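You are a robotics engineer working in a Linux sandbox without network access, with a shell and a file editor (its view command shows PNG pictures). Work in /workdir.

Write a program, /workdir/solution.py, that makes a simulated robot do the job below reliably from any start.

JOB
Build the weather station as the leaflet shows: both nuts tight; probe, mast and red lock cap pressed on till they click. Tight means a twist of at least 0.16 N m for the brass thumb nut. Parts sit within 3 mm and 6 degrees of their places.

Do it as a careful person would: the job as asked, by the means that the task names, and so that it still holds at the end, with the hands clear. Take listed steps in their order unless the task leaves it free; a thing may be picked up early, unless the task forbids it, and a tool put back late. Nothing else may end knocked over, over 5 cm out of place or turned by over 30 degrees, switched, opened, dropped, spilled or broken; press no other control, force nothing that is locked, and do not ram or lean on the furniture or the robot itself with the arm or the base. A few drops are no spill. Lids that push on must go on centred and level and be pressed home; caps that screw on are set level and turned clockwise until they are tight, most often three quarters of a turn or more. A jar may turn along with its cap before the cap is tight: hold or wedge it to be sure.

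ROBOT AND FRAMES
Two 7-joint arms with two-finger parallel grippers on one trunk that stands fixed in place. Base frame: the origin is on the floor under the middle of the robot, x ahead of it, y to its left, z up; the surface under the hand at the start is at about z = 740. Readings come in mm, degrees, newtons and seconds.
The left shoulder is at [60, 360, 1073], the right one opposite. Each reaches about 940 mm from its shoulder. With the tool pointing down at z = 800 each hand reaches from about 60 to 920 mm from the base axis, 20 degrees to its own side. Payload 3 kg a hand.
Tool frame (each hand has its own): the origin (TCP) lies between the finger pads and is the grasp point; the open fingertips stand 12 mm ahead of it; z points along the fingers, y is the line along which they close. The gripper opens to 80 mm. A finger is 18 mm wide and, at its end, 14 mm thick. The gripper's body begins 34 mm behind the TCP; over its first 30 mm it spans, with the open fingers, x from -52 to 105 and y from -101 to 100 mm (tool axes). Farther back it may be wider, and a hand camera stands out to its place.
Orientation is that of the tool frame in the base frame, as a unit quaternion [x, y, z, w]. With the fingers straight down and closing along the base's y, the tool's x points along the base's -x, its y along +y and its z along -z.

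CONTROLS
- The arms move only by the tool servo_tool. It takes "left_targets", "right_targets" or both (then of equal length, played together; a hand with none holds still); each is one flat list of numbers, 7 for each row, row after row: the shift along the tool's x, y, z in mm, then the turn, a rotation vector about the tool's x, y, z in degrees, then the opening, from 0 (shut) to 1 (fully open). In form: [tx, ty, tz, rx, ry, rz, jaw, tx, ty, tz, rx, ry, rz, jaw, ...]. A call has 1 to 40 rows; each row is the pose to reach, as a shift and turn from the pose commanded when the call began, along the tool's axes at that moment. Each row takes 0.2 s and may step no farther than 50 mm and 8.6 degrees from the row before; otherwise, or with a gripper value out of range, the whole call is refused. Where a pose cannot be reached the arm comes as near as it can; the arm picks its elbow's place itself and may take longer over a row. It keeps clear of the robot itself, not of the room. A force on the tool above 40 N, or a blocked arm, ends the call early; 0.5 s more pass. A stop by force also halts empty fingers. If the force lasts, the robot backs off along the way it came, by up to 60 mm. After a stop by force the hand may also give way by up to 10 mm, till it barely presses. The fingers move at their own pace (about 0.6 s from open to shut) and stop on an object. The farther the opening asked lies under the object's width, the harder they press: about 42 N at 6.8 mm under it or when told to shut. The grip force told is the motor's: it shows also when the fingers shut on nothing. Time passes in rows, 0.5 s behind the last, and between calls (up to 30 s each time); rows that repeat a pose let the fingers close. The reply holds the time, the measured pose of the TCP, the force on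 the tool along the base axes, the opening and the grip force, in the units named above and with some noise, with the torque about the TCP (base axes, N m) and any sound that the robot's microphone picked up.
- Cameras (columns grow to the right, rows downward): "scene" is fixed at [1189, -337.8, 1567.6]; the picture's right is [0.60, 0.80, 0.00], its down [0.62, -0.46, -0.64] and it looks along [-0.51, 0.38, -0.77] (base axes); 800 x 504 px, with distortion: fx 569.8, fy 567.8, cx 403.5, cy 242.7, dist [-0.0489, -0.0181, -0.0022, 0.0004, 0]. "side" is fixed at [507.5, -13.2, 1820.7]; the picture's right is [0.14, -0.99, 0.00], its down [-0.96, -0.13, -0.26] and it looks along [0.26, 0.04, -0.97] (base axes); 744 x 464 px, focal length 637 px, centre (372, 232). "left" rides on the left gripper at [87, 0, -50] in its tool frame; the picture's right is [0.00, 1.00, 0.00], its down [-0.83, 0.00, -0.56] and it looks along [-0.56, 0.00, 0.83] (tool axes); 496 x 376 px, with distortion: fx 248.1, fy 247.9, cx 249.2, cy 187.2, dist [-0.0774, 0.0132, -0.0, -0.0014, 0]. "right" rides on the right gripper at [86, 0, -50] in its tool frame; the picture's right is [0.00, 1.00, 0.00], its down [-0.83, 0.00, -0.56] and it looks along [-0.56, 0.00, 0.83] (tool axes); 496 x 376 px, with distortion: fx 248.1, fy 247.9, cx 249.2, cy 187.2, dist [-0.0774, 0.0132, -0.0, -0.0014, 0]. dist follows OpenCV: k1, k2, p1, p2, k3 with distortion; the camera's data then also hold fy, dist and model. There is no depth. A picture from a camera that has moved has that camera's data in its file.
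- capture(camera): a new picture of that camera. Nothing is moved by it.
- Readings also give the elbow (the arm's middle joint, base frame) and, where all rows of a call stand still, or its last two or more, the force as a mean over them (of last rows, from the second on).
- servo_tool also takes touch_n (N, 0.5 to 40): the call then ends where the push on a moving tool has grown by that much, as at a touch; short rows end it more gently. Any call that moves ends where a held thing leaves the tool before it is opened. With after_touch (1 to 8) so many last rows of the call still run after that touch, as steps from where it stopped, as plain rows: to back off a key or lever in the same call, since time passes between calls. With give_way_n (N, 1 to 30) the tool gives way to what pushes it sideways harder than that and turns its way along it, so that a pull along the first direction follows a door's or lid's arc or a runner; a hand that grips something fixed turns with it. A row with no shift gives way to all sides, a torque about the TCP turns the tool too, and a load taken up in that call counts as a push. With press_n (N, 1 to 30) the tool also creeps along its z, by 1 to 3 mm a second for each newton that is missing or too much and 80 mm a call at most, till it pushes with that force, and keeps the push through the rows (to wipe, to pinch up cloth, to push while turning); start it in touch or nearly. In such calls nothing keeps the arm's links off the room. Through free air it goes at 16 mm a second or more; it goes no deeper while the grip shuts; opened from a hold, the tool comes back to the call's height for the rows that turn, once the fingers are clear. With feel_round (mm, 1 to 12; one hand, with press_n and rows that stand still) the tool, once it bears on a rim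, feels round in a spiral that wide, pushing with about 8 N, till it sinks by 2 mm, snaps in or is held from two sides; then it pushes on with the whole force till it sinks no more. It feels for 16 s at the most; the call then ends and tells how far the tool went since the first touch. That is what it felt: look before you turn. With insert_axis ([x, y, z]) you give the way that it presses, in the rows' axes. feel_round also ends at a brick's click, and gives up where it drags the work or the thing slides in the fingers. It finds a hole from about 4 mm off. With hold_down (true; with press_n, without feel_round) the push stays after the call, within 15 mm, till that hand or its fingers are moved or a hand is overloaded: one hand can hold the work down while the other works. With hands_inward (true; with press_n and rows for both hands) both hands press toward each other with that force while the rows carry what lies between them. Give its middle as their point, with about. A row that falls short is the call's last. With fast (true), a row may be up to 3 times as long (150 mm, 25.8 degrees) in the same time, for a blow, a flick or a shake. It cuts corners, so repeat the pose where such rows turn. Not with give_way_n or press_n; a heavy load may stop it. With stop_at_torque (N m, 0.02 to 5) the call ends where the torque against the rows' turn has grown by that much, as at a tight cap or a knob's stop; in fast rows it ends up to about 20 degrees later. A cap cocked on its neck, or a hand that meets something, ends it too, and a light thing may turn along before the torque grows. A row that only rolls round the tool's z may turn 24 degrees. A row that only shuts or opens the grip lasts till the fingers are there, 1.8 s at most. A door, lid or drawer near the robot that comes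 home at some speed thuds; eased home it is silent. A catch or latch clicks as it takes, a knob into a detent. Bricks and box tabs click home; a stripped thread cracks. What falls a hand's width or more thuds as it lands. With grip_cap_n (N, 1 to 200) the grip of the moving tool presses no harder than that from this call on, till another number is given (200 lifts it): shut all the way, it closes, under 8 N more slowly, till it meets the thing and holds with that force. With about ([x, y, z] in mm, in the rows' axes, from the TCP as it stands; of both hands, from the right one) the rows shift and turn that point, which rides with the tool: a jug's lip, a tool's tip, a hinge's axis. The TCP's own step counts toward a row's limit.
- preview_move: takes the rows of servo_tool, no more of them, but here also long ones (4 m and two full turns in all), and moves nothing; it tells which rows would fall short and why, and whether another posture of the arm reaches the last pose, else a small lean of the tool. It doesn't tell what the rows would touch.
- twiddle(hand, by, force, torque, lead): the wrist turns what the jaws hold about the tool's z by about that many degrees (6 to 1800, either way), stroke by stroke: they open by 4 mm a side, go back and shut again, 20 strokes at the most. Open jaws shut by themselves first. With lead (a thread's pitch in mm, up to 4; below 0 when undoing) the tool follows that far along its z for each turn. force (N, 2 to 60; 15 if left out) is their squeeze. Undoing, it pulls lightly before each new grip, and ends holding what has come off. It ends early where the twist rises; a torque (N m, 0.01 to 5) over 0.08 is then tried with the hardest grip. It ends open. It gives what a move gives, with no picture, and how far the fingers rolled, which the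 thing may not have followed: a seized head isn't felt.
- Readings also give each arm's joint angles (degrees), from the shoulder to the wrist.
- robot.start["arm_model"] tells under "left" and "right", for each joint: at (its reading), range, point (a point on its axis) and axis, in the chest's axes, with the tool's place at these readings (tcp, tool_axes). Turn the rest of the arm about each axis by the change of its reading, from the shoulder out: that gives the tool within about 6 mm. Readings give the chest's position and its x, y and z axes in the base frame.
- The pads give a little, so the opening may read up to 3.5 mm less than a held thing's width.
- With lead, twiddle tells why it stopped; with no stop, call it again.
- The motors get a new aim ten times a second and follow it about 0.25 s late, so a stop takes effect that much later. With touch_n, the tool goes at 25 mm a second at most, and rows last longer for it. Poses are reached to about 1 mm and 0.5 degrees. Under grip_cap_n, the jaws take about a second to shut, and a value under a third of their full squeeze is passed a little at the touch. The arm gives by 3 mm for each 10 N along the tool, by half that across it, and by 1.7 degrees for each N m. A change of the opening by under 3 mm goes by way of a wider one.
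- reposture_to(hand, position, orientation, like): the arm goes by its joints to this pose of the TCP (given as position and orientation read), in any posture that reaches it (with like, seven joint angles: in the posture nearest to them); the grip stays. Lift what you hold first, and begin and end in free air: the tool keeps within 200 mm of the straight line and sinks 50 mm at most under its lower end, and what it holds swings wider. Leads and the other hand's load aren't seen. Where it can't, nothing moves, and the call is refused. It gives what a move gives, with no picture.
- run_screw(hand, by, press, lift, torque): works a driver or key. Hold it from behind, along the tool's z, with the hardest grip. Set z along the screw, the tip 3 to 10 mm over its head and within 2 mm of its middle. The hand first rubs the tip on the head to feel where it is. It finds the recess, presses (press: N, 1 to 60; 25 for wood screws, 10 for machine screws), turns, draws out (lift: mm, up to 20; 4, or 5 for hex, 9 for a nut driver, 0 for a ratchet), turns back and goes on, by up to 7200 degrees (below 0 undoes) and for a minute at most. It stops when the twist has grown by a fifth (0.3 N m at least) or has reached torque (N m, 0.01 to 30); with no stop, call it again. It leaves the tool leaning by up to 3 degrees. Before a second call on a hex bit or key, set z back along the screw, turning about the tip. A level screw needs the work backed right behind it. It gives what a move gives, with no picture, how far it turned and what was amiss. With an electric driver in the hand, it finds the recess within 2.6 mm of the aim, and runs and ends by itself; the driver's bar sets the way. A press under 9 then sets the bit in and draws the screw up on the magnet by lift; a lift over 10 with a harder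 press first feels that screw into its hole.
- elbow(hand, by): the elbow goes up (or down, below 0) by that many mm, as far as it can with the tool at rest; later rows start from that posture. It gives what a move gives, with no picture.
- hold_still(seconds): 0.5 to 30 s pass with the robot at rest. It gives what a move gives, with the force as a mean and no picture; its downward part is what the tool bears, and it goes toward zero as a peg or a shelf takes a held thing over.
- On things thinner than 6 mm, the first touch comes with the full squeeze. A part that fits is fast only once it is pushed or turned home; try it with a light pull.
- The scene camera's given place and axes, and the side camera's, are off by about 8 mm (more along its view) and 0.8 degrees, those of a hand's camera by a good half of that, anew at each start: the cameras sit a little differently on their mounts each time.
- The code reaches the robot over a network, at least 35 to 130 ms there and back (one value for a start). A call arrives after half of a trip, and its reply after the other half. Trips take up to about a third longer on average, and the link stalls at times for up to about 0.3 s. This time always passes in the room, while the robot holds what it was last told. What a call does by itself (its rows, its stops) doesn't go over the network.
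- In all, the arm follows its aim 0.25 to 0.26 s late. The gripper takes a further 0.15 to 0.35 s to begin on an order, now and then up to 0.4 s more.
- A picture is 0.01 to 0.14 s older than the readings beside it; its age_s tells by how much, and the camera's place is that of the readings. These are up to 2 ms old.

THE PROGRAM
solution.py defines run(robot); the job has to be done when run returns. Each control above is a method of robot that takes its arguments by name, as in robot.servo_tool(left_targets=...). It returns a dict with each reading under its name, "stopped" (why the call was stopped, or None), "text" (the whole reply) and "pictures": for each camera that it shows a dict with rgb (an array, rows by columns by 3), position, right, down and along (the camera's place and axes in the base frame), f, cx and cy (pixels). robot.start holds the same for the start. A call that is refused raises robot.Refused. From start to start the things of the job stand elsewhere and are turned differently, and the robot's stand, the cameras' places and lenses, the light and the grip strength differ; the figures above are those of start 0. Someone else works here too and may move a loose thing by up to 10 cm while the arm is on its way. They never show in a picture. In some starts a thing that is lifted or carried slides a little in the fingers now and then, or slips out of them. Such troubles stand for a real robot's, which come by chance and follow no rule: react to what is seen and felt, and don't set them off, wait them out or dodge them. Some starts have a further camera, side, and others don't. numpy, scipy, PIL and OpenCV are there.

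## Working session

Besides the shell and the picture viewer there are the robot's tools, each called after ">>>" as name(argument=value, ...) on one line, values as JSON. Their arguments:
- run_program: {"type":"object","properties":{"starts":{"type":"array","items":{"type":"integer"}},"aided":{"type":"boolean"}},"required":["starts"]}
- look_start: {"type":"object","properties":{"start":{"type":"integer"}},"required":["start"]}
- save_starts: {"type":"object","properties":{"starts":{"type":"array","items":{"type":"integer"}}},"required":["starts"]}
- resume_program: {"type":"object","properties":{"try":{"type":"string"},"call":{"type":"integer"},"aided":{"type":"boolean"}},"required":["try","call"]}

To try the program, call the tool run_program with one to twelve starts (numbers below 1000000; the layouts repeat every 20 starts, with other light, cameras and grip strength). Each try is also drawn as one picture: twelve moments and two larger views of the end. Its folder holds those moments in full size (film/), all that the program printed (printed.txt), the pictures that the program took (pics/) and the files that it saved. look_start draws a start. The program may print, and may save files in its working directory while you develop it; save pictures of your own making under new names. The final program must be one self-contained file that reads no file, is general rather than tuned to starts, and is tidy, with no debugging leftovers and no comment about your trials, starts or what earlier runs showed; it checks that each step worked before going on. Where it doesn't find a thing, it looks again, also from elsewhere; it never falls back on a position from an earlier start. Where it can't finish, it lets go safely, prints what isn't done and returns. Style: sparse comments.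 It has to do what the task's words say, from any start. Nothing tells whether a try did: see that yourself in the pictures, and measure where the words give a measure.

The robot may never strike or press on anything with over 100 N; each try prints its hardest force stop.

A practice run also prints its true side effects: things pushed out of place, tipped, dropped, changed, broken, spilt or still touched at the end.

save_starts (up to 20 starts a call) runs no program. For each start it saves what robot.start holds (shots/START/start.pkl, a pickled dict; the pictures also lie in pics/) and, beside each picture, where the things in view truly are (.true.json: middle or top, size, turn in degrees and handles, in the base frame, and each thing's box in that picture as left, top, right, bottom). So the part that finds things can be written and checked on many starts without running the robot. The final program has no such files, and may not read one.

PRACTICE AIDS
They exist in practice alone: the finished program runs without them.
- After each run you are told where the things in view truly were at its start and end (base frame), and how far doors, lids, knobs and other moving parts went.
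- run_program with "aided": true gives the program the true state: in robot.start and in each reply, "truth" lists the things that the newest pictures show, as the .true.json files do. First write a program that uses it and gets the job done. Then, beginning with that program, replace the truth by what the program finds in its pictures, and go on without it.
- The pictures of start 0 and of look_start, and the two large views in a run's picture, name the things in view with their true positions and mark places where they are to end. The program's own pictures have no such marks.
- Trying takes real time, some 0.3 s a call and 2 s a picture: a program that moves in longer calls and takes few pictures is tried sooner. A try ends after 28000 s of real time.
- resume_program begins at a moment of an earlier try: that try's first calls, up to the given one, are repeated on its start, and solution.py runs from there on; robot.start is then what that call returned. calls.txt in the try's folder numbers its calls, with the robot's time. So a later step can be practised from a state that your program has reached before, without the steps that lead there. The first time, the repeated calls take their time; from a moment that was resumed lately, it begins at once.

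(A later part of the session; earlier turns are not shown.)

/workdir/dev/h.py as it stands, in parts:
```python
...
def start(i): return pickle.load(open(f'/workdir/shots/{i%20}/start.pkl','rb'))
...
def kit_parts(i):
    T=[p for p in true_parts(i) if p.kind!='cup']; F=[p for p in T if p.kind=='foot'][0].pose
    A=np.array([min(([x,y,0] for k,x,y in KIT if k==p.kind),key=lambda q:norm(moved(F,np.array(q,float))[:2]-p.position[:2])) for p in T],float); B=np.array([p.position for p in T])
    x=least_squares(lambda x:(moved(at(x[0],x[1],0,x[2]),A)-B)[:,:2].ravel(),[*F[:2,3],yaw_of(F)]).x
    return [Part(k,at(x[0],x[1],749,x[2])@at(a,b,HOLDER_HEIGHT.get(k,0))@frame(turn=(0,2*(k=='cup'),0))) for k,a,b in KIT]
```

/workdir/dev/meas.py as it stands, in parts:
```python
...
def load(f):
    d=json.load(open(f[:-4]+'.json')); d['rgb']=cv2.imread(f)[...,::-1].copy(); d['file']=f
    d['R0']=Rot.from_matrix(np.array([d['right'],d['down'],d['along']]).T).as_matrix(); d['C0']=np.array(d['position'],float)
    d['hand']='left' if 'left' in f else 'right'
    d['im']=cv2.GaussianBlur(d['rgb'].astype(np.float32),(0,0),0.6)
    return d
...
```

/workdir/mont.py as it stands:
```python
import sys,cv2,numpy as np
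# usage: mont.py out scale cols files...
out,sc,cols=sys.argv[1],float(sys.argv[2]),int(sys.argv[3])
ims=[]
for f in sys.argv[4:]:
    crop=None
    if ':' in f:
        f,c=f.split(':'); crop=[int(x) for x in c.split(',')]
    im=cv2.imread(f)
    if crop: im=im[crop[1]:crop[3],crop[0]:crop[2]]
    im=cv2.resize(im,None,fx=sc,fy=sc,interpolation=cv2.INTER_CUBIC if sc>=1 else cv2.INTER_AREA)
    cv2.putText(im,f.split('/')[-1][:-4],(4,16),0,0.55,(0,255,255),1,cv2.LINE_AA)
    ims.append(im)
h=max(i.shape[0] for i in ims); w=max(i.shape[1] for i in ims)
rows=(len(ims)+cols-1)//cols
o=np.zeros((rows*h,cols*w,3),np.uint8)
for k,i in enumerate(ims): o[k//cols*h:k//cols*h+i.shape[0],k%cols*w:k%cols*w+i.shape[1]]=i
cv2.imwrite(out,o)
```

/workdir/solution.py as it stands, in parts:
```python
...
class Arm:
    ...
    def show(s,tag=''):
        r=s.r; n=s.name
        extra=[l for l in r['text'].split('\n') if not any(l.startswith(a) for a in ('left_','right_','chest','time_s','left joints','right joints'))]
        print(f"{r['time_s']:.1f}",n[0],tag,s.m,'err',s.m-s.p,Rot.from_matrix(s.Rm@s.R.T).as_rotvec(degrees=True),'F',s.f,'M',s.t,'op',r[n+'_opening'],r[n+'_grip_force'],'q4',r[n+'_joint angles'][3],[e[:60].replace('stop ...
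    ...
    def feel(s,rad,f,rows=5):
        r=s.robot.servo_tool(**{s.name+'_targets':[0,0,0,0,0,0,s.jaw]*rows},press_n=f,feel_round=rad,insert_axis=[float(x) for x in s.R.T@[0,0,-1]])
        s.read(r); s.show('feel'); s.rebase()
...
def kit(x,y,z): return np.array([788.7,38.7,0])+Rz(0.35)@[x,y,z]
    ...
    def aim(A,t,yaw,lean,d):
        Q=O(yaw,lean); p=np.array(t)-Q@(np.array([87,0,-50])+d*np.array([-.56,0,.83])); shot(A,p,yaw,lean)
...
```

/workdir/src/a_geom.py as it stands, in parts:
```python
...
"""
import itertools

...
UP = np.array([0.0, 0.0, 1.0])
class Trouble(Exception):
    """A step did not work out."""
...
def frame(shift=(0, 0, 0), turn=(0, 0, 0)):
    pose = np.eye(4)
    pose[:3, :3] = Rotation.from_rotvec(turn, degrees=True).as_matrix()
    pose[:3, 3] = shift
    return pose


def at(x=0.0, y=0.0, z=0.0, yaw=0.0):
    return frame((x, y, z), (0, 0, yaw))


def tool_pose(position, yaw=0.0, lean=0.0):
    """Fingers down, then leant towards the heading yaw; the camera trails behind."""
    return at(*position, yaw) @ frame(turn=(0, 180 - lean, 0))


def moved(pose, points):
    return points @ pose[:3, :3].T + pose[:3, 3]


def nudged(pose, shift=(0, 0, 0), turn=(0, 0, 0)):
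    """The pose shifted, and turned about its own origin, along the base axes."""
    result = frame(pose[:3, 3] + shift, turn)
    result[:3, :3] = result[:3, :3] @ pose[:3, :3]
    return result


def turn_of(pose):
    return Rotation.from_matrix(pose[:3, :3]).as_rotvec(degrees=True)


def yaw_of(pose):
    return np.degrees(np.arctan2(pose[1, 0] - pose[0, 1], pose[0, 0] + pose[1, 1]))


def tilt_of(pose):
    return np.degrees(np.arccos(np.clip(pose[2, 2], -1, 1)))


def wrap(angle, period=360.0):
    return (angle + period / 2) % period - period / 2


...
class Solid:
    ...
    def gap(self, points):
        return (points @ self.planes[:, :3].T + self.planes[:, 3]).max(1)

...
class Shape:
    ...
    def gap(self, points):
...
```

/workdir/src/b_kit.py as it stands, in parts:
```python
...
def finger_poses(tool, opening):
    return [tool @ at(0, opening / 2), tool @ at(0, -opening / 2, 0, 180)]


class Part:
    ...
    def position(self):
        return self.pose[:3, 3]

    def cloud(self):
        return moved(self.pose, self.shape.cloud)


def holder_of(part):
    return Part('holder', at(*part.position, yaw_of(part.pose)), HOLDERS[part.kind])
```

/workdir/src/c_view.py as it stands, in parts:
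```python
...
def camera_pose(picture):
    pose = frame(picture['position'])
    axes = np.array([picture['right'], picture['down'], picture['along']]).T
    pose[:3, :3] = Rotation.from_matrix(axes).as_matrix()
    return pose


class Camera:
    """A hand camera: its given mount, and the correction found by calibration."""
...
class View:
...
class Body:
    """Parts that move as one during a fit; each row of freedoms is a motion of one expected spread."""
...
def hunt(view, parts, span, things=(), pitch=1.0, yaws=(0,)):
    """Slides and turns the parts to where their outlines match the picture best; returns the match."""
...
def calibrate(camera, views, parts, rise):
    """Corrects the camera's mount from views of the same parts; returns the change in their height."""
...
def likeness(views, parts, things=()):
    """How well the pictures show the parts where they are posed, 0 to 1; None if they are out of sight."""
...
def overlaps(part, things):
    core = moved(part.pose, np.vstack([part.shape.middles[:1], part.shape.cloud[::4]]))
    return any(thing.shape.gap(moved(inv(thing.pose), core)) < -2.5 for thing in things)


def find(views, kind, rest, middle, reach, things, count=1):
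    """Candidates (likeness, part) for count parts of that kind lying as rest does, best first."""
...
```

View /tmp/a.png

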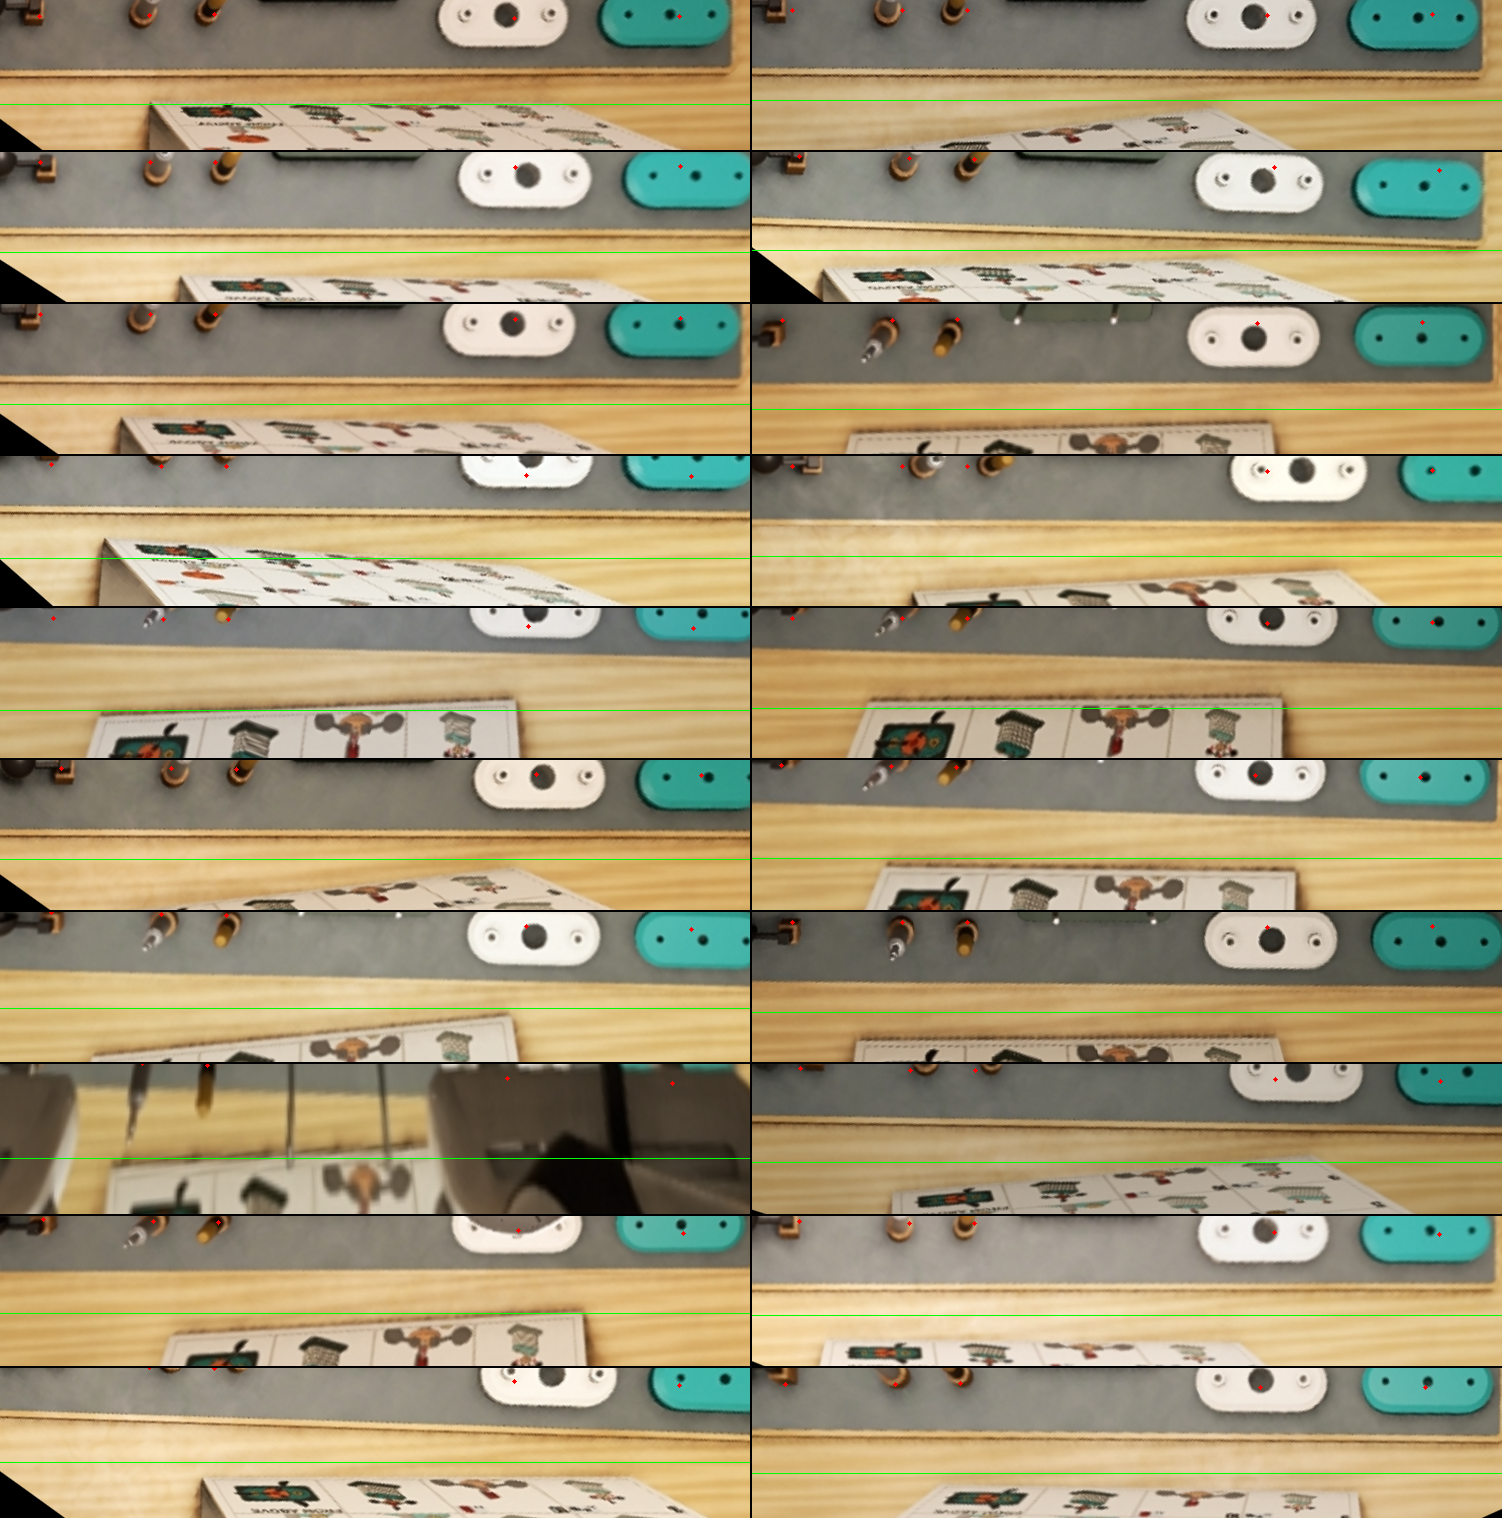

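```bash
cd /workdir && grep -h -i -E "heard|since the first|stopped|fingers" runs/00[6-8]*/printed.txt | cut -c90-420 | head -20; python3 - <<'EOF'
import pickle
s=pickle.load(open('/workdir/shots/0/start.pkl','rb'))
print([k for k in s]); print(s['arm_model']['left'] if 0 else {k:(v if k!='joints' else [(j['at'],j['range']) for j in v]) for k,v in s['arm_model']['left'].items()})
EOF
```

```text
 [0.01 0.11 0.03] op 13.8 41.9 q4 78.1 stopped in row 8 (right hand): the force on the tool changed by as much as was asked; the commanded pose now lies on the row's line, as far along as the tool got ["stopped in row 8 (right hand): the force on the tool changed by as much as was asked; the commanded pose now lies on the row's l
 ] M [-0.01 -0.02  0.  ] op 13.8 42.1 q4 78.0 stopped in row 5 (right hand): it sank and bears again, or is held from two sides; the commanded pose is now the measured one ['the right tool went since the first touch: [-1.2, 0.5, -5.4]', 'heard: snap', 'stopped in row 5 (right hand): it sank and bears again, or is held from two si
] M [-0.01  0.01 -0.07] op 56.8 42.8 q4 67.9 stopped in row 6 (left hand): the force on the tool changed by as much as was asked; the commanded pose now lies on the row's line, as far along as the tool got ["stopped in row 6 (left hand): the force on the tool changed by as much as was asked; the commanded pose now lies on the row
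9] M [-0.07 -0.01  0.01] op 56.8 41.7 q4 69.2 stopped in row 5 (left hand): it sank and bears again, or is held from two sides; the commanded pose is now the measured one ['the left tool went since the first touch: [1.1, 0.7, -49.1]', 'stopped in row 5 (left hand): it sank and bears again, or is held from two sides; the commanded
.4] M [-0.04 -0.06 -0.01] op 22.0 42.4 q4 74.8 ['the left tool went since the first touch: [-0.8, 0.9, -6.7]', '#5 (left hand): it sank and bears again, or is']
['stopped', 'text', 'time_s', 'left_position', 'left_orientation', 'left_ft_force', 'left_moment', 'left_opening', 'left_grip_force', 'left_joint angles', 'left_elbow', 'right_position', 'right_orientation', 'right_ft_force', 'right_moment', 'right_opening', 'right_grip_force', 'right_joint angles', 'right_elbow', 'chest position', 'chest axes', 'pictures', 'arm_model']
{'at': [8.18, -18.66, 7.45, 147.76, 3.07, 50.8, 13.31], 'range': [[-164.0, 164.0], [-99.0, 99.0], [-164.0, 164.0], [6.0, 174.0], [-164.0, 164.0], [-33.0, 179.0], [-209.0, 119.0]], 'point': [[60.0, 360.0, 0.0], [60.0, 360.0, 0.0], [-40.1, 374.4, 299.4], [35.1, 352.8, 325.6], [374.3, 268.0, 146.7], [374.3, 268.0, 146.7], [460.0, 247.7, 39.7]], 'axis': [[0.0, 0.0, -1.0], [0.1423, 0.9898, 0.0], [0.3168, -0.0456, -0.9474], [0.2628, 0.964, 0.0415], [-0.7541, 0.1784, 0.632], [0.2301, 0.9732, 0.0], [-0.0001, 0.0, 1.0]], 'slides': [False, False, False, False, False, False, False], 'tcp': [460.0, 247.7, -60.3], 'tool_axes': [[-1.0, 0.0, -0.0001], [0.0, 1.0, 0.0], [0.0001, 0.0, -1.0]]}
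```

```bash
cd /workdir && cat > src/d_arm.py <<'EOF'

# ---------------------------------------------------------------- the arms

class Arm:
    def __init__(self, robot, side):
        self.robot = robot
        self.side = side
        self.sign = 1 if side == 'left' else -1
        self.shoulder = np.array([60.0, 360.0 * self.sign, 1073.0])
        self.clicked = False
        self.read(robot.start)
        self.aim = self.pose
        self.jaw = min(self.opening, 80.0)
        self.camera = Camera(inv(self.pose) @ camera_pose(robot.start['pictures'][side]))
        self.rest = tool_pose((480, 390 * self.sign, 1020), -20 * self.sign)
        self.load = None        # the part in the fingers
        self.hold = None        # its pose in the tool frame

    def read(self, reply):
        self.pose = frame(reply[self.side + '_position'])
        self.pose[:3, :3] = Rotation.from_quat(reply[self.side + '_orientation']).as_matrix()
        self.force = np.array(reply[self.side + '_ft_force'])
        self.moment = np.array(reply[self.side + '_moment'])
        self.opening = reply[self.side + '_opening']
        self.stopped = reply['stopped'] or ''
        heard = ' '.join(line for line in reply['text'].splitlines() if line.startswith('heard'))
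        self.clicked |= 'snap' in heard or 'click' in heard
        self.reply = reply  # DEV

    def wrist(self, tool):
        flange = tool[:3, 3] - 207 * tool[:3, 2]
        back = self.shoulder - flange
        back -= tool[:3, 2] * (back @ tool[:3, 2])
        return flange + 88 * back / norm(back)

    def stretch(self, tool):
        return norm(self.wrist(tool) - self.shoulder)

    def twist(self, tool):
        """The roll of the wrist from the middle of its range, and the tool's heading counted that way round."""
        out = tool[:3, 3] - 207 * tool[:3, 2] - self.shoulder
        middle = np.degrees(np.arctan2(out[1], out[0])) - 45 * self.sign
        roll = wrap(np.degrees(np.arctan2(-tool[0, 1], tool[1, 1])) - middle)
        return roll, middle + roll

    def reaches(self, tool):
        return self.stretch(tool) < 708 and abs(self.twist(tool)[0]) < 148

    def line(self, start, goal, step=40.0):
        swing = self.twist(goal)[1] - self.twist(start)[1]
        rest = turn_of(inv(start) @ at(yaw=-swing) @ goal)
        shift = goal[:3, 3] - start[:3, 3]
        count = int(max(norm(shift) / step, (abs(swing) + norm(rest)) / 7.5)) + 1
        return [nudged(start @ frame(turn=rest * s), shift * s, swing * s * UP)
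                for s in np.arange(1, count + 1) / count]

    def follow(self, poses, jaw=None, **options):
        """Plays the poses as rows; False if the call was stopped on the way."""
        self.jaw = self.jaw if jaw is None else jaw
        while poses:
            rows = []
            for pose in poses[:40]:
                relative = inv(self.aim) @ pose
                if norm(turn_of(relative)) > 130:
                    break
                rows.append([*relative[:3, 3], *turn_of(relative), self.jaw / 80])
            played, poses = [self.aim] + poses[:len(rows)], poses[len(rows):]
            self.read(self.robot.servo_tool(**{self.side + '_targets': np.ravel(rows).tolist()}, **options))
            log(self, 'servo', played[-1], len(rows), options)  # DEV
            self.aim = played[-1]
            if "on the row's line" in self.stopped:
                fine = [pose for a, b in zip(played, played[1:]) for pose in self.line(a, b, 0.2)]
                self.aim = min(fine, key=lambda pose: norm(pose[:3, 3] - self.pose[:3, 3]))
            elif self.stopped or 'press_n' in options or norm(self.aim[:3, 3] - self.pose[:3, 3]) > 5:
                self.aim = self.pose
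            if self.stopped:
                return False
        return True

    def move(self, goal, jaw=None, step=40.0, pause=0, **options):
        return self.follow(self.line(self.aim, goal, step) + [goal] * pause, jaw, **options)

    def settle(self, goal, within=0.5, tries=3):
        """Moves to the goal and takes out what the servo leaves of the error."""
        self.move(goal, step=15, pause=1)
        for _ in range(tries):
            miss = goal[:3, 3] - self.pose[:3, 3]
            if norm(miss[:2]) < within:
                break
            self.move(nudged(self.aim, miss * [0.8, 0.8, 0]), pause=1)

    def shift(self, offset, **options):
        return self.move(nudged(self.aim, offset), **options)

    def grip(self, jaw):
        self.follow([self.aim] * 3, jaw)

    def press(self, force, rows=5, **options):
        down = (self.aim[:3, :3].T @ -UP).tolist()
        self.follow([self.aim] * rows, press_n=force, insert_axis=down, **options)

    def twiddle(self, **options):
        reply = self.robot.twiddle(hand=self.side, **options)
        self.read(reply)
        log(self, 'twiddle', self.aim, 0, options)  # DEV
        self.aim, self.jaw = self.pose, min(self.opening, 80.0)
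        return reply

    def look(self):
        view = View(self.robot.capture(camera=self.side)['pictures'][self.side], self.camera, self.opening)
        self.pose = view.tool
        keep(self, view)  # DEV
        return view

EOF
cat > src/e_plan.py <<'EOF'

# ---------------------------------------------------------------- room to move

PAD = 7.0       # the point of the pads that grips lies this far ahead of the TCP
GRIP_HEIGHT = {'plate': 6.5, 'roof': 6.5, 'nut': 7, 'probe': 33.5, 'mast': 33, 'bearing': 4.5, 'hub': 6.5,
               'cup': 8, 'cap': 19}
WIDTH = {'plate': 58, 'roof': 58, 'nut': 22.5, 'probe': 15, 'mast': 17.6, 'bearing': 22, 'hub': 51.5,
         'cup': 12, 'cap': 15}
LEANS = (0, 6, 12, 18, 24, 31, 38, 44)


def open_jaw(kind):
    return min(WIDTH[kind] + 16, 80)


def grasp_pose(kind, yaw, lean, lift=0.0):
    """A pose of the tool in the part's frame."""
    return tool_pose((0, 0, GRIP_HEIGHT[kind] + lift), yaw, lean) @ at(z=-PAD)


class Room:
    """What the hands must keep clear of: the things, the mat, and the leaflet sloping up behind the kit."""

    def __init__(self, things, mat, back):
        self.cloud = np.vstack([np.zeros((0, 3))] + [thing.cloud() for thing in things])
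        self.mat = mat
        self.back = back

    def near(self, pose, radius):
        return moved(inv(pose), self.cloud[((self.cloud - pose[:3, 3]) ** 2).sum(1) < radius ** 2])

    def for_fingers(self, tool, jaw):
        local = self.near(tool, 95)
        local[:, 1] = np.abs(local[:, 1]) - jaw / 2
        lowest = min(moved(pose, FINGER.cloud)[:, 2].min() for pose in finger_poses(tool, jaw))
        return min(FINGER.gap(local), 2 * (lowest - self.mat))

    def for_palm(self, arm, tool):
        palm = moved(tool, PALM.cloud)
        height = palm[:, 2] - self.mat
        wrist = norm(self.cloud - arm.wrist(tool), axis=1).min(initial=200) - 70
        return min(PALM.gap(self.near(tool, 260)), height.min(), wrist,
                   (self.back + 0.62 * height - palm[:, 0]).min() + 6)

    def allows(self, arm, tool, jaw, margin, finger_margin=1.5):
        return self.for_fingers(tool, jaw) >= finger_margin and self.for_palm(arm, tool) >= margin

    def allows_passing(self, arm, tool, jaw):
        if arm.load:
            pose = tool @ arm.hold
            if arm.load.shape.gap(self.near(pose, arm.load.shape.radius * 2 + 20)) < 12:
                return False
        return self.allows(arm, tool, jaw, 14, 12)


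def choose_grasp(arms, part, seats, before, after, shun=()):
    """The easiest (arm, grasp, seat, release height) that takes the part to one of the seats.

    Before and after are the rooms for picking and for placing.
    """
    kind = part.kind
    yaws = (-90, 90) if kind in ('plate', 'roof', 'cup') else range(-180, 180, 15)
    slides = range(0, 70, 3) if kind == 'plate' else (0,)
    jaw = open_jaw(kind)

    def effort(arm, tool):
        return max(arm.stretch(tool) - 690, 0) / 2 + abs(arm.twist(tool)[0] - 30 * arm.sign) / 15

    options = []
    for arm, lean, lift in itertools.product(arms, LEANS, (0, 1.5, 3, 4.5)):
        grasps = {yaw: grasp_pose(kind, yaw, lean, lift) for yaw in yaws}
        picks = [(effort(arm, part.pose @ g), yaw) for yaw, g in grasps.items() if arm.reaches(part.pose @ g)]
        puts = [(effort(arm, seat @ g), i, yaw) for i, seat in enumerate(seats) for yaw, g in grasps.items()
                if arm.reaches(seat @ g) and arm.reaches(nudged(seat @ g, 60 * UP))]
        options += [(lean / 2 + lift * 2 + a + b + 50 * shun.count((arm, lean)), arm, lean, lift, yaw, i, put_yaw)
                    for a, yaw in picks for b, i, put_yaw in puts if (yaw - put_yaw) % PERIOD.get(kind, 15) == 0]
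    options.sort(key=lambda option: option[0])

    @functools.cache
    def release_height(arm, lean, lift, yaw, seat, margin):
        tool = (part.pose if seat is None else seats[seat]) @ grasp_pose(kind, yaw, lean, lift)
        room = before if seat is None else after
        for low in (0,) if seat is None else slides:
            if all(room.allows(arm, nudged(tool, (low + up) * UP), jaw, margin) for up in (0, 12, 30, 55)):
                return low
        return None

    for margin in (4,) if kind == 'plate' else (8, 3):
        for _, arm, lean, lift, yaw, i, put_yaw in options:
            if release_height(arm, lean, lift, yaw, None, margin) is not None:
                low = release_height(arm, lean, lift, put_yaw, i, margin)
                if low is not None:
                    return Plan(arm, lean, grasp_pose(kind, yaw, lean, lift), i, put_yaw - yaw, low)
    raise Trouble(f'no way to grip the {kind}')


Plan = collections.namedtuple('Plan', 'arm lean grasp seat spin release')

EOF
cat > src/f_job.py <<'EOF'

# ---------------------------------------------------------------- the job

LOUVRE_PITCH = 17.0
STACK_BASE = 30.0


class Builder:
    def __init__(self, robot):
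        self.left, self.right = self.arms = [Arm(robot, side) for side in ('left', 'right')]
        self.mat = 745.0
        self.back = 900.0
        self.loose = []         # parts still to be fitted
        self.holders = []
        self.built = []         # the foot, then what is on it

    def things(self, without=()):
        held = [arm.load for arm in self.arms]
        return [t for t in self.built + self.loose + self.holders if t not in without and t not in held]

    def room(self, without=(), extra=()):
        return Room(self.things(without) + list(extra), self.mat, self.back)

    def rest_pose(self, kind):
        return frame((0, 0, self.mat + HOLDER_HEIGHT.get(kind, 0)), (0, 2 * (kind == 'cup'), 0))

    def last(self, kind):
        return [part for part in self.built if part.kind == kind][-1]

    # ------------------------------------------------------------ moving

    def travel(self, arm, goal, jaw=None):
        """Rises, crosses at the lowest height that is clear, and comes down on the goal."""
        for other in self.arms:
            if other is not arm and norm(other.aim[:3, 3] - other.rest[:3, 3]) > 20 and goal is not arm.rest:
                self.travel(other, other.rest)
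        room = self.room()
        width = max(arm.opening, jaw or 0)
        start, step = arm.aim, 30.0 if arm.load else 45.0
        for height in np.arange(max(start[2, 3], goal[2, 3]), 1090, 12):
            a, b = (nudged(pose, (height - pose[2, 3]) * UP) for pose in (start, goal))
            if all(room.allows_passing(arm, pose, width) for pose in arm.line(a, b, 20)):
                break
        else:
            a, b = (nudged(pose, max(1040 - pose[2, 3], 0) * UP) for pose in (start, goal))
        poses = arm.line(start, a, step) + [a] + arm.line(a, b, step) + [b] + arm.line(b, goal, step) + [goal]
        if not arm.follow(poses, jaw):
            raise Trouble(f'the {arm.side} hand was stopped on its way')
        if norm(arm.pose[:3, 3] - goal[:3, 3]) > 4 or norm(turn_of(inv(goal) @ arm.pose)) > 2.5:
            arm.aim = arm.pose
            arm.move(goal, pause=1)

    def view_of(self, arm, target, yaw=0, lean=0, distance=165):
        """Takes a picture of the point, from as near the given heading, lean and distance as can be done."""
        room = self.room()
        for more, farther in itertools.product((0, 10, 20, 30), range(0, 160, 20)):
            pose = tool_pose(target, yaw, lean + more)
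            pose = pose @ frame(-arm.camera.mount[:3, 3] - (distance + farther) * arm.camera.mount[:3, 2])
            if arm.reaches(pose) and room.allows(arm, pose, 80, 20, 20):
                self.travel(arm, pose, 80)
                return arm.look()
        return None

    # ------------------------------------------------------------ finding

    def gather(self, views, known, least):
        """Adds to known whatever else of the kit the views show."""
        for kind, count in COUNT.items():
            missing = count - sum(part.kind == kind for part in known)
            if missing:
                things = known + [holder_of(part) for part in known if part.kind in HOLDERS]
                found = find(views, kind, self.rest_pose(kind), (750, 50), (190, 520), things, missing)
                known += [part for score, part in found[:missing] if score > least * SURE.get(kind, 1)]
                say('gather', kind, [(round(s, 2), p.position.round(1)) for s, p in found])  # DEV

    def survey(self):
        known, all_views = [], []
        for arm, places in ((self.left, (110, 300)), (self.right, (-60, -250))):
            views = []
            for y in places:
                self.travel(arm, tool_pose((690, y, 950)), 80)
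                views.append(arm.look())
            rough = []
            self.gather(views, rough, 0.33)
            own = [part for part in rough if part.position[1] * arm.sign > 100]
            if len(own) < 2:
                raise Trouble(f'the kit is not in view of the {arm.side} hand')
            self.loose = known + rough
            self.back = max(part.cloud()[:, 0].max() for part in self.loose) + 50
            middle = np.r_[np.mean([part.position[:2] for part in own], 0) * [0.99, 0.85], self.mat + 12]
            for yaw, lean in ((45, 0), (-20, 22), (-85, 0)):
                views.append(self.view_of(arm, middle, yaw * arm.sign, lean, 170))
            views = [view for view in views if view]
            self.mat += calibrate(arm.camera, views, rough, 0 if known else 8)
            say('calibrated', arm.side, arm.camera.fix, self.mat)  # DEV
            known += [part for part in rough if not overlaps(part, known)
                      and (likeness(views, [part], rough) or 0) > 0.3 * SURE.get(part.kind, 1)]
            all_views += views
        self.gather(all_views[::-1], known, 0.28)
        for kind, count in COUNT.items():
            if sum(part.kind == kind for part in known) != count:
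                raise Trouble(f'could not find every {kind}')
        self.built = [part for part in known if part.kind == 'foot']
        self.loose = [part for part in known if part.kind != 'foot']
        self.holders = [holder_of(part) for part in known if part.kind in HOLDERS]
        foot = self.built[0]
        if yaw_of(foot.pose) > 0:
            foot.pose = foot.pose @ at(yaw=180)
        self.back = max(part.cloud()[:, 0].max() for part in known) + 50
        say('survey', [(p.kind, p.position.round(1), round(yaw_of(p.pose), 1)) for p in known])  # DEV

    def track(self, view, parts, span=5):
        """Refits parts that should stand about where they were; False, and no change, if they do not."""
        before = [part.pose for part in parts]
        things = self.things(parts) + [arm.load for arm in self.arms if arm.load]
        trials = []
        for search in (False, True):
            if search:
                hunt(view, parts, span, things, yaws=(-4, -2, 0, 2, 4) if parts[0].kind in PERIOD else (0,))
            fit([view], [Body(parts, FLAT * 2 if parts[0].kind in PERIOD else SLIDE * 2)], things)
            trials.append((likeness([view], parts, things) or 0, [part.pose for part in parts]))
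            for part, pose in zip(parts, before):
                part.pose = pose
        score, poses = trials[trials[1][0] > trials[0][0] + 0.03]
        say('track', parts[0].kind, len(parts), [round(t[0], 2) for t in trials], poses[0][:3, 3] - before[0][:3, 3], round(wrap(yaw_of(poses[0]) - yaw_of(before[0])), 2))  # DEV
        if score < 0.28 * SURE.get(parts[0].kind, 1):
            return False
        for part, pose in zip(parts, poses):
            part.pose = pose
        return True

    def measure(self, view, part):
        """Refits a part on the station with all its freedoms; returns how well it shows."""
        things = self.things([part])
        freedoms = np.diag([1, 1, 0.5, 0.7, 0.7, 2 * (part.kind in PERIOD)])
        fit([view], [Body([part], freedoms)], things)
        return likeness([view], [part], things) or 0

    # ------------------------------------------------------------ handling

    def pick(self, plan, part):
        arm, jaw = plan.arm, open_jaw(part.kind)
        self.travel(arm, nudged(part.pose @ plan.grasp, 45 * UP), jaw)
        if not self.track(arm.look(), [part]):
            raise Trouble(f'the {part.kind} is not where it was')
        goal = part.pose @ plan.grasp
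        if not arm.move(goal, pause=1, touch_n=8) and arm.pose[2, 3] > goal[2, 3] + 2:
            raise Trouble(f'the fingers met something above the {part.kind}')
        arm.grip(0)
        if not -3.5 < arm.opening - WIDTH[part.kind] < 1.5:
            raise Trouble(f'the {part.kind} is not between the fingers')
        hold = inv(arm.pose) @ part.pose
        hold[:3, :3] = inv(plan.grasp)[:3, :3]
        hold[1, 3] = 0
        arm.load, arm.hold = part, hold
        say('hold', hold[:3, 3], 'planned', inv(plan.grasp)[:3, 3])  # DEV
        arm.shift(30 * UP, step=10)

    def check_hold(self, arm, view):
        part = arm.load
        part.pose = view.tool @ arm.hold
        axes = view.tool[:3, :3].T
        spread = np.zeros((6, 6))
        spread[:3, :3], spread[3:, 3:] = axes * [[0.7], [0.4], [0.7]], axes * [[0.4], [1.5], [0.4]]
        before = likeness([view], [part])
        fit([view], [Body([part], spread)])
        hold = inv(view.tool) @ part.pose
        say('check_hold', before, likeness([view], [part]), hold[:3, 3] - arm.hold[:3, 3], turn_of(hold @ inv(arm.hold)))  # DEV
        arm.hold = hold

    def height_over(self, arm, seat):
        return (arm.pose @ arm.hold)[2, 3] - seat[2, 3]

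    def wiggle(self, arm, tool):
        """Circles about the tool pose, bearing lightly, until the load sinks on."""
        level = nudged(tool, (arm.pose[2, 3] - 1.5 - tool[2, 3]) * UP)
        for radius in (0.7, 1.3, 2.0, 2.8):
            ring = [nudged(level, radius * np.array([np.cos(a), np.sin(a), 0])) for a in np.arange(9) * np.pi / 4]
            arm.follow(ring + [level] + [nudged(level, -1.5 * UP)] * 3)
            if arm.force[2] < 3:
                return True
        return False

    def insert(self, plan, base, place, entry):
        """Brings the load over its place on base and lets it down; entry is the height where they first meet."""
        arm = plan.arm
        kind = arm.load.kind

        def seat():
            return at(*base.position, yaw_of(base.pose)) @ place

        def tool(height):
            return nudged(seat(), height * UP) @ inv(arm.hold)

        self.travel(arm, tool(entry + 22))
        view = arm.look()
        self.check_hold(arm, view)
        if not self.track(view, self.built):
            raise Trouble('the station is not where it was')
        arm.settle(tool(entry + 3))
        arm.clicked = False
        low = plan.release
        for _ in range(4):
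            arm.shift((low - 0.5 - self.height_over(arm, seat())) * UP, step=5, touch_n=4)
            height = self.height_over(arm, seat())
            say('height', round(height, 1), 'off', ((arm.pose @ arm.hold)[:2, 3] - seat()[:2, 3]))  # DEV
            if height < low + 1.5 and kind not in PRESS:
                break
            if kind in ('plate', 'roof'):
                self.wiggle(arm, tool(0))
            else:
                arm.press(PRESS.get(kind, 8), feel_round=3)
                height = self.height_over(arm, seat())
                say('height', round(height, 1), 'off', ((arm.pose @ arm.hold)[:2, 3] - seat()[:2, 3]), arm.clicked)  # DEV
                if arm.clicked or height < low + 1.5:
                    break
        else:
            raise Trouble(f'the {kind} does not go on')
        return seat()

    def release(self, arm, pose):
        part = arm.load
        arm.grip(open_jaw(part.kind))
        arm.load = None
        part.pose = pose
        self.loose.remove(part)
        self.built.append(part)

    def mount(self, kind, base, places, entry, arms=None):
        part = max((p for p in self.loose if p.kind == kind), key=lambda p: p.position[0] * (1 if kind == 'cup' else -1))
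        seats = [at(*base.position, yaw_of(base.pose)) @ place for place in places]
        plan = choose_grasp(arms or self.arms, part, seats, self.room(), self.room([part]))
        say('\n=== plan', kind, plan.arm.side, 'lean', plan.lean, 'yaw', round(plan.arm.twist(part.pose @ plan.grasp)[1]), 'seat', plan.seat, 'spin', plan.spin, 'release', plan.release, 'grip', plan.grasp[:3, 3])  # DEV
        arm = plan.arm
        self.pick(plan, part)
        seat = self.insert(plan, base, places[plan.seat] @ at(yaw=plan.spin), entry)
        self.release(arm, seat)
        if kind == 'nut':
            self.tighten(arm, part)
        arm.shift(50 * UP, step=20, pause=1)
        view = arm.look()
        self.track(view, self.built)
        score = self.measure(view, part)
        say('placed', kind, round(score, 2), (inv(self.built[0].pose) @ part.pose)[:3, 3], round(tilt_of(part.pose), 1), round(yaw_of(inv(self.built[0].pose) @ part.pose), 1))  # DEV
        return places[plan.seat]

    def tighten(self, arm, nut):
        tool = tool_pose(nut.position + (GRIP_HEIGHT['nut'] + PAD) * UP, arm.twist(arm.aim)[1])
        arm.settle(tool)
        for _ in range(5):
            self.arms[0].twiddle(by=720, force=15, torque=0.22, lead=1) if arm is self.left else arm.twiddle(by=720, force=15, torque=0.22, lead=1)
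            if 'twist' in arm.reply['text']:
                break
        nut.pose = nudged(nut.pose, -6 * UP)

    def draw_foot_near(self):
        """Slides the foot towards the robot, so that a hand pointing straight down reaches both rods."""
        arm, foot = self.left, self.built[0]
        grasp = tool_pose((-SPAN, 0, ROD_TOP - 22), 90)
        far_rod = tool_pose((SPAN, 0, ROD_TOP), 90)
        distance = next((d for d in range(30, 42) if arm.stretch(at(-d) @ foot.pose @ far_rod) < 700), 42)
        self.travel(arm, nudged(foot.pose @ grasp, 55 * UP), 30)
        self.track(arm.look(), self.built)
        arm.move(foot.pose @ grasp, touch_n=8)
        arm.grip(0)
        arm.shift(10 * UP, step=4)
        arm.shift((-distance, 0, 0), step=8)
        arm.shift(-10 * UP, step=3, pause=2)
        arm.grip(30)
        foot.pose = nudged(foot.pose, (-distance, 0, 0))
        arm.shift(55 * UP, step=20, pause=1)
        self.track(arm.look(), self.built, 10)

    def build(self):
        self.survey()
        self.draw_foot_near()
        foot = self.built[0]
        self.mount('probe', foot, [at(z=28)], 12)
        for i in range(5):
            height = STACK_BASE + i * LOUVRE_PITCH
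            self.mount('plate', foot, [at(z=height)], ROD_TOP - height)
        height = STACK_BASE + 5 * LOUVRE_PITCH
        self.mount('roof', foot, [at(z=height)], ROD_TOP - height)
        for x in RODS:
            self.mount('nut', foot, [at(x, 0, height + 18)], 6)
        self.mount('mast', self.last('roof'), [at(z=12)], 10)
        mast = self.last('mast')
        self.mount('bearing', mast, [at(z=41.5)], 28.5)
        self.mount('hub', mast, [inv(at(yaw=yaw_of(mast.pose))) @ at(z=48.5, yaw=yaw_of(foot.pose))], 21.5)
        hub = self.last('hub')
        sockets = [at(yaw=a) @ at(SOCKET_RADIUS, 0, 12) for a in THIRDS]
        while sockets:
            used = self.mount('cup', hub, sockets, 10)
            sockets = [s for s in sockets if s is not used]
        self.mount('cap', mast, [at(z=61)], 9)
        for arm in self.arms:
            self.travel(arm, arm.rest)


PRESS = {'probe': 20, 'mast': 20, 'cap': 20}
SURE = {'bearing': 0.6}


def run(robot):
    builder = Builder(robot)
    try:
        builder.build()
    except Trouble as trouble:
        print('Not finished:', trouble)
EOF
sed -i 's/^import itertools$/import collections\nimport functools\nimport itertools/' src/a_geom.py
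cat > src/z_dev.py <<'EOF'


# DEVBLOCK
np.set_printoptions(precision=2, suppress=True, linewidth=250)
def say(*a): print(*[str(x).replace('np.float64', '').replace('array', '') for x in a], flush=True)
def log(arm, tag, goal, n, options):
    r = arm.reply
    extra = [l for l in r['text'].split('\n') if not l.startswith(('left_', 'right_', 'chest', 'time_s'))]
    extra = [e.split(';')[0].replace('the force on the tool changed by as much as was asked', 'TOUCH').replace('stopped in row ', '#').replace('it sank and bears again, or is held from two sides', 'SANK').replace('the %s tool went since the first touch' % arm.side, 'went').replace(' (%s hand)' % arm.side, '') if tag != 'twiddle' else e for e in extra]
    o = ' '.join(f'{k[:5]}={v}' for k, v in options.items() if k != 'insert_axis')
    f1 = lambda v: '[' + ' '.join(f'{x:.1f}' for x in v) + ']'
    print(f"  {r['time_s']:.1f} {arm.side[0]} {n} {o} {f1(arm.pose[:3, 3])} e{f1(arm.pose[:3, 3] - goal[:3, 3])} r{norm(turn_of(inv(goal) @ arm.pose)):.1f} F{f1(arm.force)} Mz{arm.moment[2]:.2f} op{arm.opening}", *extra, flush=True)
KEPT = []
def keep(arm, view):
    KEPT.append(1)
    print('  pic', len(KEPT), arm.side, flush=True)
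    if BUILDER:
        import pickle
        b = BUILDER[0]
        pickle.dump(dict(side=arm.side, fix=arm.camera.fix, mount=arm.camera.mount, grey=arm.camera.grey, opening=arm.opening, mat=b.mat, given=view.given, built=[(p.kind, p.pose) for p in b.built], loose=[(p.kind, p.pose) for p in b.loose], holders=[([k for k in HOLDERS if HOLDERS[k] is p.shape][0], p.pose) for p in b.holders], load=arm.load and (arm.load.kind, arm.hold)), open(f'state{len(KEPT):03d}.pkl', 'wb'))
BUILDER = []
_init = Builder.__init__
def _init2(self, robot):
    _init(self, robot); BUILDER.append(self)
Builder.__init__ = _init2
EOF
cat > build.py <<'EOF'
import glob,sys,re
final=len(sys.argv)>1 and sys.argv[1]=='final'
s=''
for f in sorted(glob.glob('/workdir/src/*.py')):
    if final and 'z_dev' in f: continue
    s+=open(f).read()
if final: s=''.join(l for l in s.splitlines(True) if not l.rstrip().endswith('# DEV')).rstrip()+'\n'
compile(s,'solution.py','exec')
open('/workdir/solution.py','w').write(s); print(len(s.splitlines()),'lines')
EOF
python3 build.py && cd dev && cat > t9.py <<'EOF'
from h import *
class R: pass
i=int(sys.argv[1]); r=R(); r.start=start(i); b=Builder(r); P=kit_parts(i); b.mat=749
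b.built=[P[0]]; b.loose=P[1:]; b.holders=[holder_of(p) for p in P if p.kind in HOLDERS]; b.back=max(p.cloud()[:,0].max() for p in P)+50
foot=P[0]; arm=b.left; far_rod=tool_pose((SPAN,0,ROD_TOP),90)
d=next((d for d in range(30,42) if arm.stretch(at(-d)@foot.pose@far_rod)<700),42); foot.pose=at(-d)@foot.pose; print(d,foot.position)
def mount(kind,base,places,entry,arms=None):
    t=time.time()
    part=max((p for p in b.loose if p.kind==kind),key=lambda p:p.position[0]*(1 if kind=='cup' else -1))
    seats=[at(*base.position,yaw_of(base.pose))@place for place in places]
    plan=choose_grasp(b.arms,part,seats,b.room(),b.room([part]))
    seat=seats[plan.seat]@at(yaw=plan.spin); A=plan.arm
    say(kind,part.position,A.side,'lean',plan.lean,'yaw',round(A.twist(part.pose@plan.grasp)[1]),round(A.twist(seat@plan.grasp)[1]),'seat',plan.seat,'release',plan.release,'grip',plan.grasp[:3,3],'stretch',round(A.stretch(part.pose@plan.grasp)),round(A.stretch(seat@plan.grasp)),round(time.time()-t,1))
    part.pose=seat; b.loose.remove(part); b.built.append(part); return places[plan.seat]
b.mount=mount; b.survey=b.draw_foot_near=lambda:0; b.travel=lambda *a:0
b.build()
EOF
timeout 300 python3 -u t9.py 0
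```

```text
1161 lines
31 [758.13  38.87 749.  ]Traceback (most recent call last):
  File "/workdir/dev/t9.py", line 16, in <module>
    b.build()
    ~~~~~~~^^
  File "/workdir/src/f_job.py", line 278, in build
    self.mount('probe', foot, [at(z=28)], 12)
    ~~~~~~~~~~^^^^^^^^^^^^^^^^^^^^^^^^^^^^^^^
  File "/workdir/dev/t9.py", line 11, in mount
    plan=choose_grasp(b.arms,part,seats,b.room(),b.room([part]))
  File "/workdir/src/e_plan.py", line 94, in choose_grasp
    raise Trouble(f'no way to grip the {kind}')
h.Trouble: no way to grip the probe
```

```bash
cd /workdir/dev && cat > t10.py <<'EOF'
exec(open('t9.py').read().split('def mount')[0])
part=[p for p in P if p.kind=='probe'][0]; seat=foot.pose@at(z=28)
A=b.right
for name,T,room in (('pick',part.pose,b.room()),('put',seat,b.room([part]))):
  for lean in (31,38,44):
    for yaw in (60,75,90,105):
        g=T@grasp_pose('probe',yaw,lean)
        loc=room.near(g,260)
        print(name,lean,yaw,round(A.stretch(g)),[ (round(room.for_fingers(nudged(g,u*UP),31),1),round(room.for_palm(A,nudged(g,u*UP)),1)) for u in (0,30,55)].__str__().replace('np.float64',''),[round(float(s.gap(loc).min()),1) for s in PALM.solids])
EOF
python3 t10.py 0
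```

```text
31 [758.13  38.87 749.  ]
pick 31 60 689 [((7.9), (6.9)), ((11.1), (11.1)), (30.0, (11.1))] [19.8, 38.4, 7.5, 16.3, 6.9]
pick 31 75 674 [((7.8), (11.7)), ((11.1), (24.8)), (30.0, 30.0)] [11.7, 40.5, 10.8, 27.6, 18.8]
pick 31 90 664 [((7.8), (-0.1)), ((10.9), (10.2)), (30.0, (25.8))] [-0.1, 40.4, 23.7, 42.6, 34.2]
pick 31 105 661 [((7.8), (-3.2)), ((11.1), (-3.2)), ((29.8), (7.7))] [-3.2, 37.8, 13.1, 29.5, 49.8]
pick 38 60 682 [((7.9), (-7.5)), ((10.1), (8.8)), (30.0, (11.1))] [13.4, 40.7, 0.9, 14.5, -7.5]
pick 38 75 664 [((7.8), (5.4)), ((10.4), (11.0)), (30.0, (28.9))] [5.4, 40.7, 6.8, 17.4, 10.2]
pick 38 90 655 [((7.8), (-7.1)), ((10.3), (-2.1)), (30.0, (15.8))] [-7.1, 40.7, 12.1, 33.1, 30.6]
pick 38 105 651 [((7.8), (-3.2)), ((10.6), (-3.2)), ((28.4), (-0.5))] [-3.2, 37.5, 9.7, 20.1, 49.5]
pick 44 60 677 [((7.9), (-18.2)), ((9.8), (-2.3)), (30.0, (11.1))] [9.0, 41.0, -6.8, 8.7, -18.2]
pick 44 75 658 [((7.8), (0.9)), ((9.6), (1.3)), (30.0, (18.3))] [0.9, 40.1, 4.7, 13.5, 5.4]
pick 44 90 649 [((7.8), (-11.6)), ((9.7), (-11.0)), (30.0, (6.7))] [-11.6, 41.0, 2.6, 23.6, 29.5]
pick 44 105 646 [((7.8), (-3.2)), ((9.6), (-3.2)), ((27.1), (-2.9))] [-3.2, 36.9, 4.7, 16.9, 50.1]
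put 31 60 674 [((-10.3), (-15.6)), ((-9.8), (-11.5)), ((-5.9), (9.9))] [-15.6, 16.4, 27.9, 36.1, 28.8]
put 31 75 655 [((-7.1), (-7.7)), ((-6.4), (-6.2)), ((-5.5), (15.2))] [-7.7, 20.7, 27.6, 44.6, 34.1]
put 31 90 641 [((-0.9), (1.1)), ((-0.0), (1.3)), ((-1.0), (20.8))] [1.1, 22.0, 30.7, 51.7, 39.6]
put 31 105 633 [((-7.0), (-7.7)), ((-6.5), (-6.2)), ((-5.5), (15.2))] [-7.7, 20.7, 27.6, 44.5, 34.1]
put 38 60 669 [((-10.2), (-10.4)), ((-10.0), (-10.5)), ((-9.0), (9.2))] [-10.4, 16.4, 13.9, 34.9, 31.9]
put 38 75 646 [((-5.1), (-2.9)), ((-5.1), (-3.0)), ((-5.4), (15.5))] [-2.9, 20.7, 13.6, 34.6, 38.1]
put 38 90 631 [((0.3), (5.5)), ((0.5), (6.3)), ((0.3), (22.1))] [5.5, 22.0, 17.5, 38.3, 44.8]
put 38 105 623 [((-4.7), (-2.8)), ((-5.3), (-3.0)), ((-5.4), (15.5))] [-2.8, 20.7, 13.6, 34.6, 38.1]
put 44 60 666 [((-9.9), (-7.4)), ((-10.1), (-7.6)), ((-10.3), (8.9))] [-7.4, 16.4, 3.4, 23.3, 35.3]
put 44 75 641 [((-3.7), (0.4)), ((-3.9), (1.0)), ((-4.5), (16.0))] [0.4, 20.7, 3.4, 22.9, 42.4]
put 44 90 625 [((1.6), (9.0)), ((1.1), (8.9)), ((1.3), (23.5))] [9.0, 22.0, 10.1, 27.1, 49.9]
put 44 105 618 [((-4.5), (0.5)), ((-4.0), (1.4)), ((-4.5), (16.0))] [0.5, 20.7, 3.6, 22.9, 42.4]
```

```bash
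cd /workdir && ls runs/00[678]*/pics | grep png | tr '\n' ' '; grep -n "capture" -B1 runs/007_start0/calls.txt | cut -c1-120 | head -50; ls runs/002_start0/pics/*.png | wc -l; python3 mont.py /tmp/a.png 0.62 5 runs/002_start0/pics/0[2-7][0-9]_right.png
```

```text
000_left.png 000_right.png 000_scene.png 000_side.png 019_left.png 022_left.png 028_right.png 037_right.png 039_right.png 042_right.png 044_right.png 045_scene.png 049_right.png 054_right.png 056_right.png 059_right.png 063_right.png 071_left.png 078_left.png 087_left.png 090_left.png 094_left.png 096_left.png 098_left.png 103_left.png 110_left.png 119_left.png 123_left.png 125_left.png 127_left.png 129_left.png 133_left.png 140_left.png 148_left.png 151_left.png 155_left.png 163_left.png 167_left.png 170_left.png 175_left.png 182_left.png 186_left.png 189_left.png 194_left.png 202_left.png 208_left.png 212_left.png 215_left.png 220_left.png 223_left.png 227_left.png 229_left.png 15-15 19.9 s servo_tool
16:16 20.0 s capture
17-17 23.1 s servo_tool
18:18 23.1 s capture
--
22-22 31.4 s servo_tool
23:23 31.5 s capture
--
30-30 38.7 s servo_tool
31:31 38.8 s capture
32-32 40.2 s servo_tool
33:33 40.3 s capture
34-34 41.9 s servo_tool
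35:35 42.0 s capture
--
39-39 48.4 s servo_tool
40:40 48.5 s capture
--
43-43 52.0 s servo_tool
44:44 52.1 s capture
45-45 54.2 s servo_tool
46:46 54.3 s capture
47-47 58.5 s servo_tool
48:48 58.5 s capture
--
51-51 62.8 s servo_tool
52:52 62.9 s capture
--
57-57 71.6 s servo_tool
58:58 71.7 s capture
--
63-63 78.7 s servo_tool
64:64 78.8 s capture
--
71-71 86.7 s servo_tool
72:72 86.8 s capture
73-73 88.5 s servo_tool
74:74 88.6 s capture
--
76-76 97.7 s servo_tool
77:77 97.8 s capture
78-78 99.4 s servo_tool
79:79 99.5 s capture
80-80 100.5 s servo_tool
81:81 100.7 s capture
--
84-84 104.7 s servo_tool
85:85 104.8 s capture
--
90-90 111.8 s servo_tool
21
```

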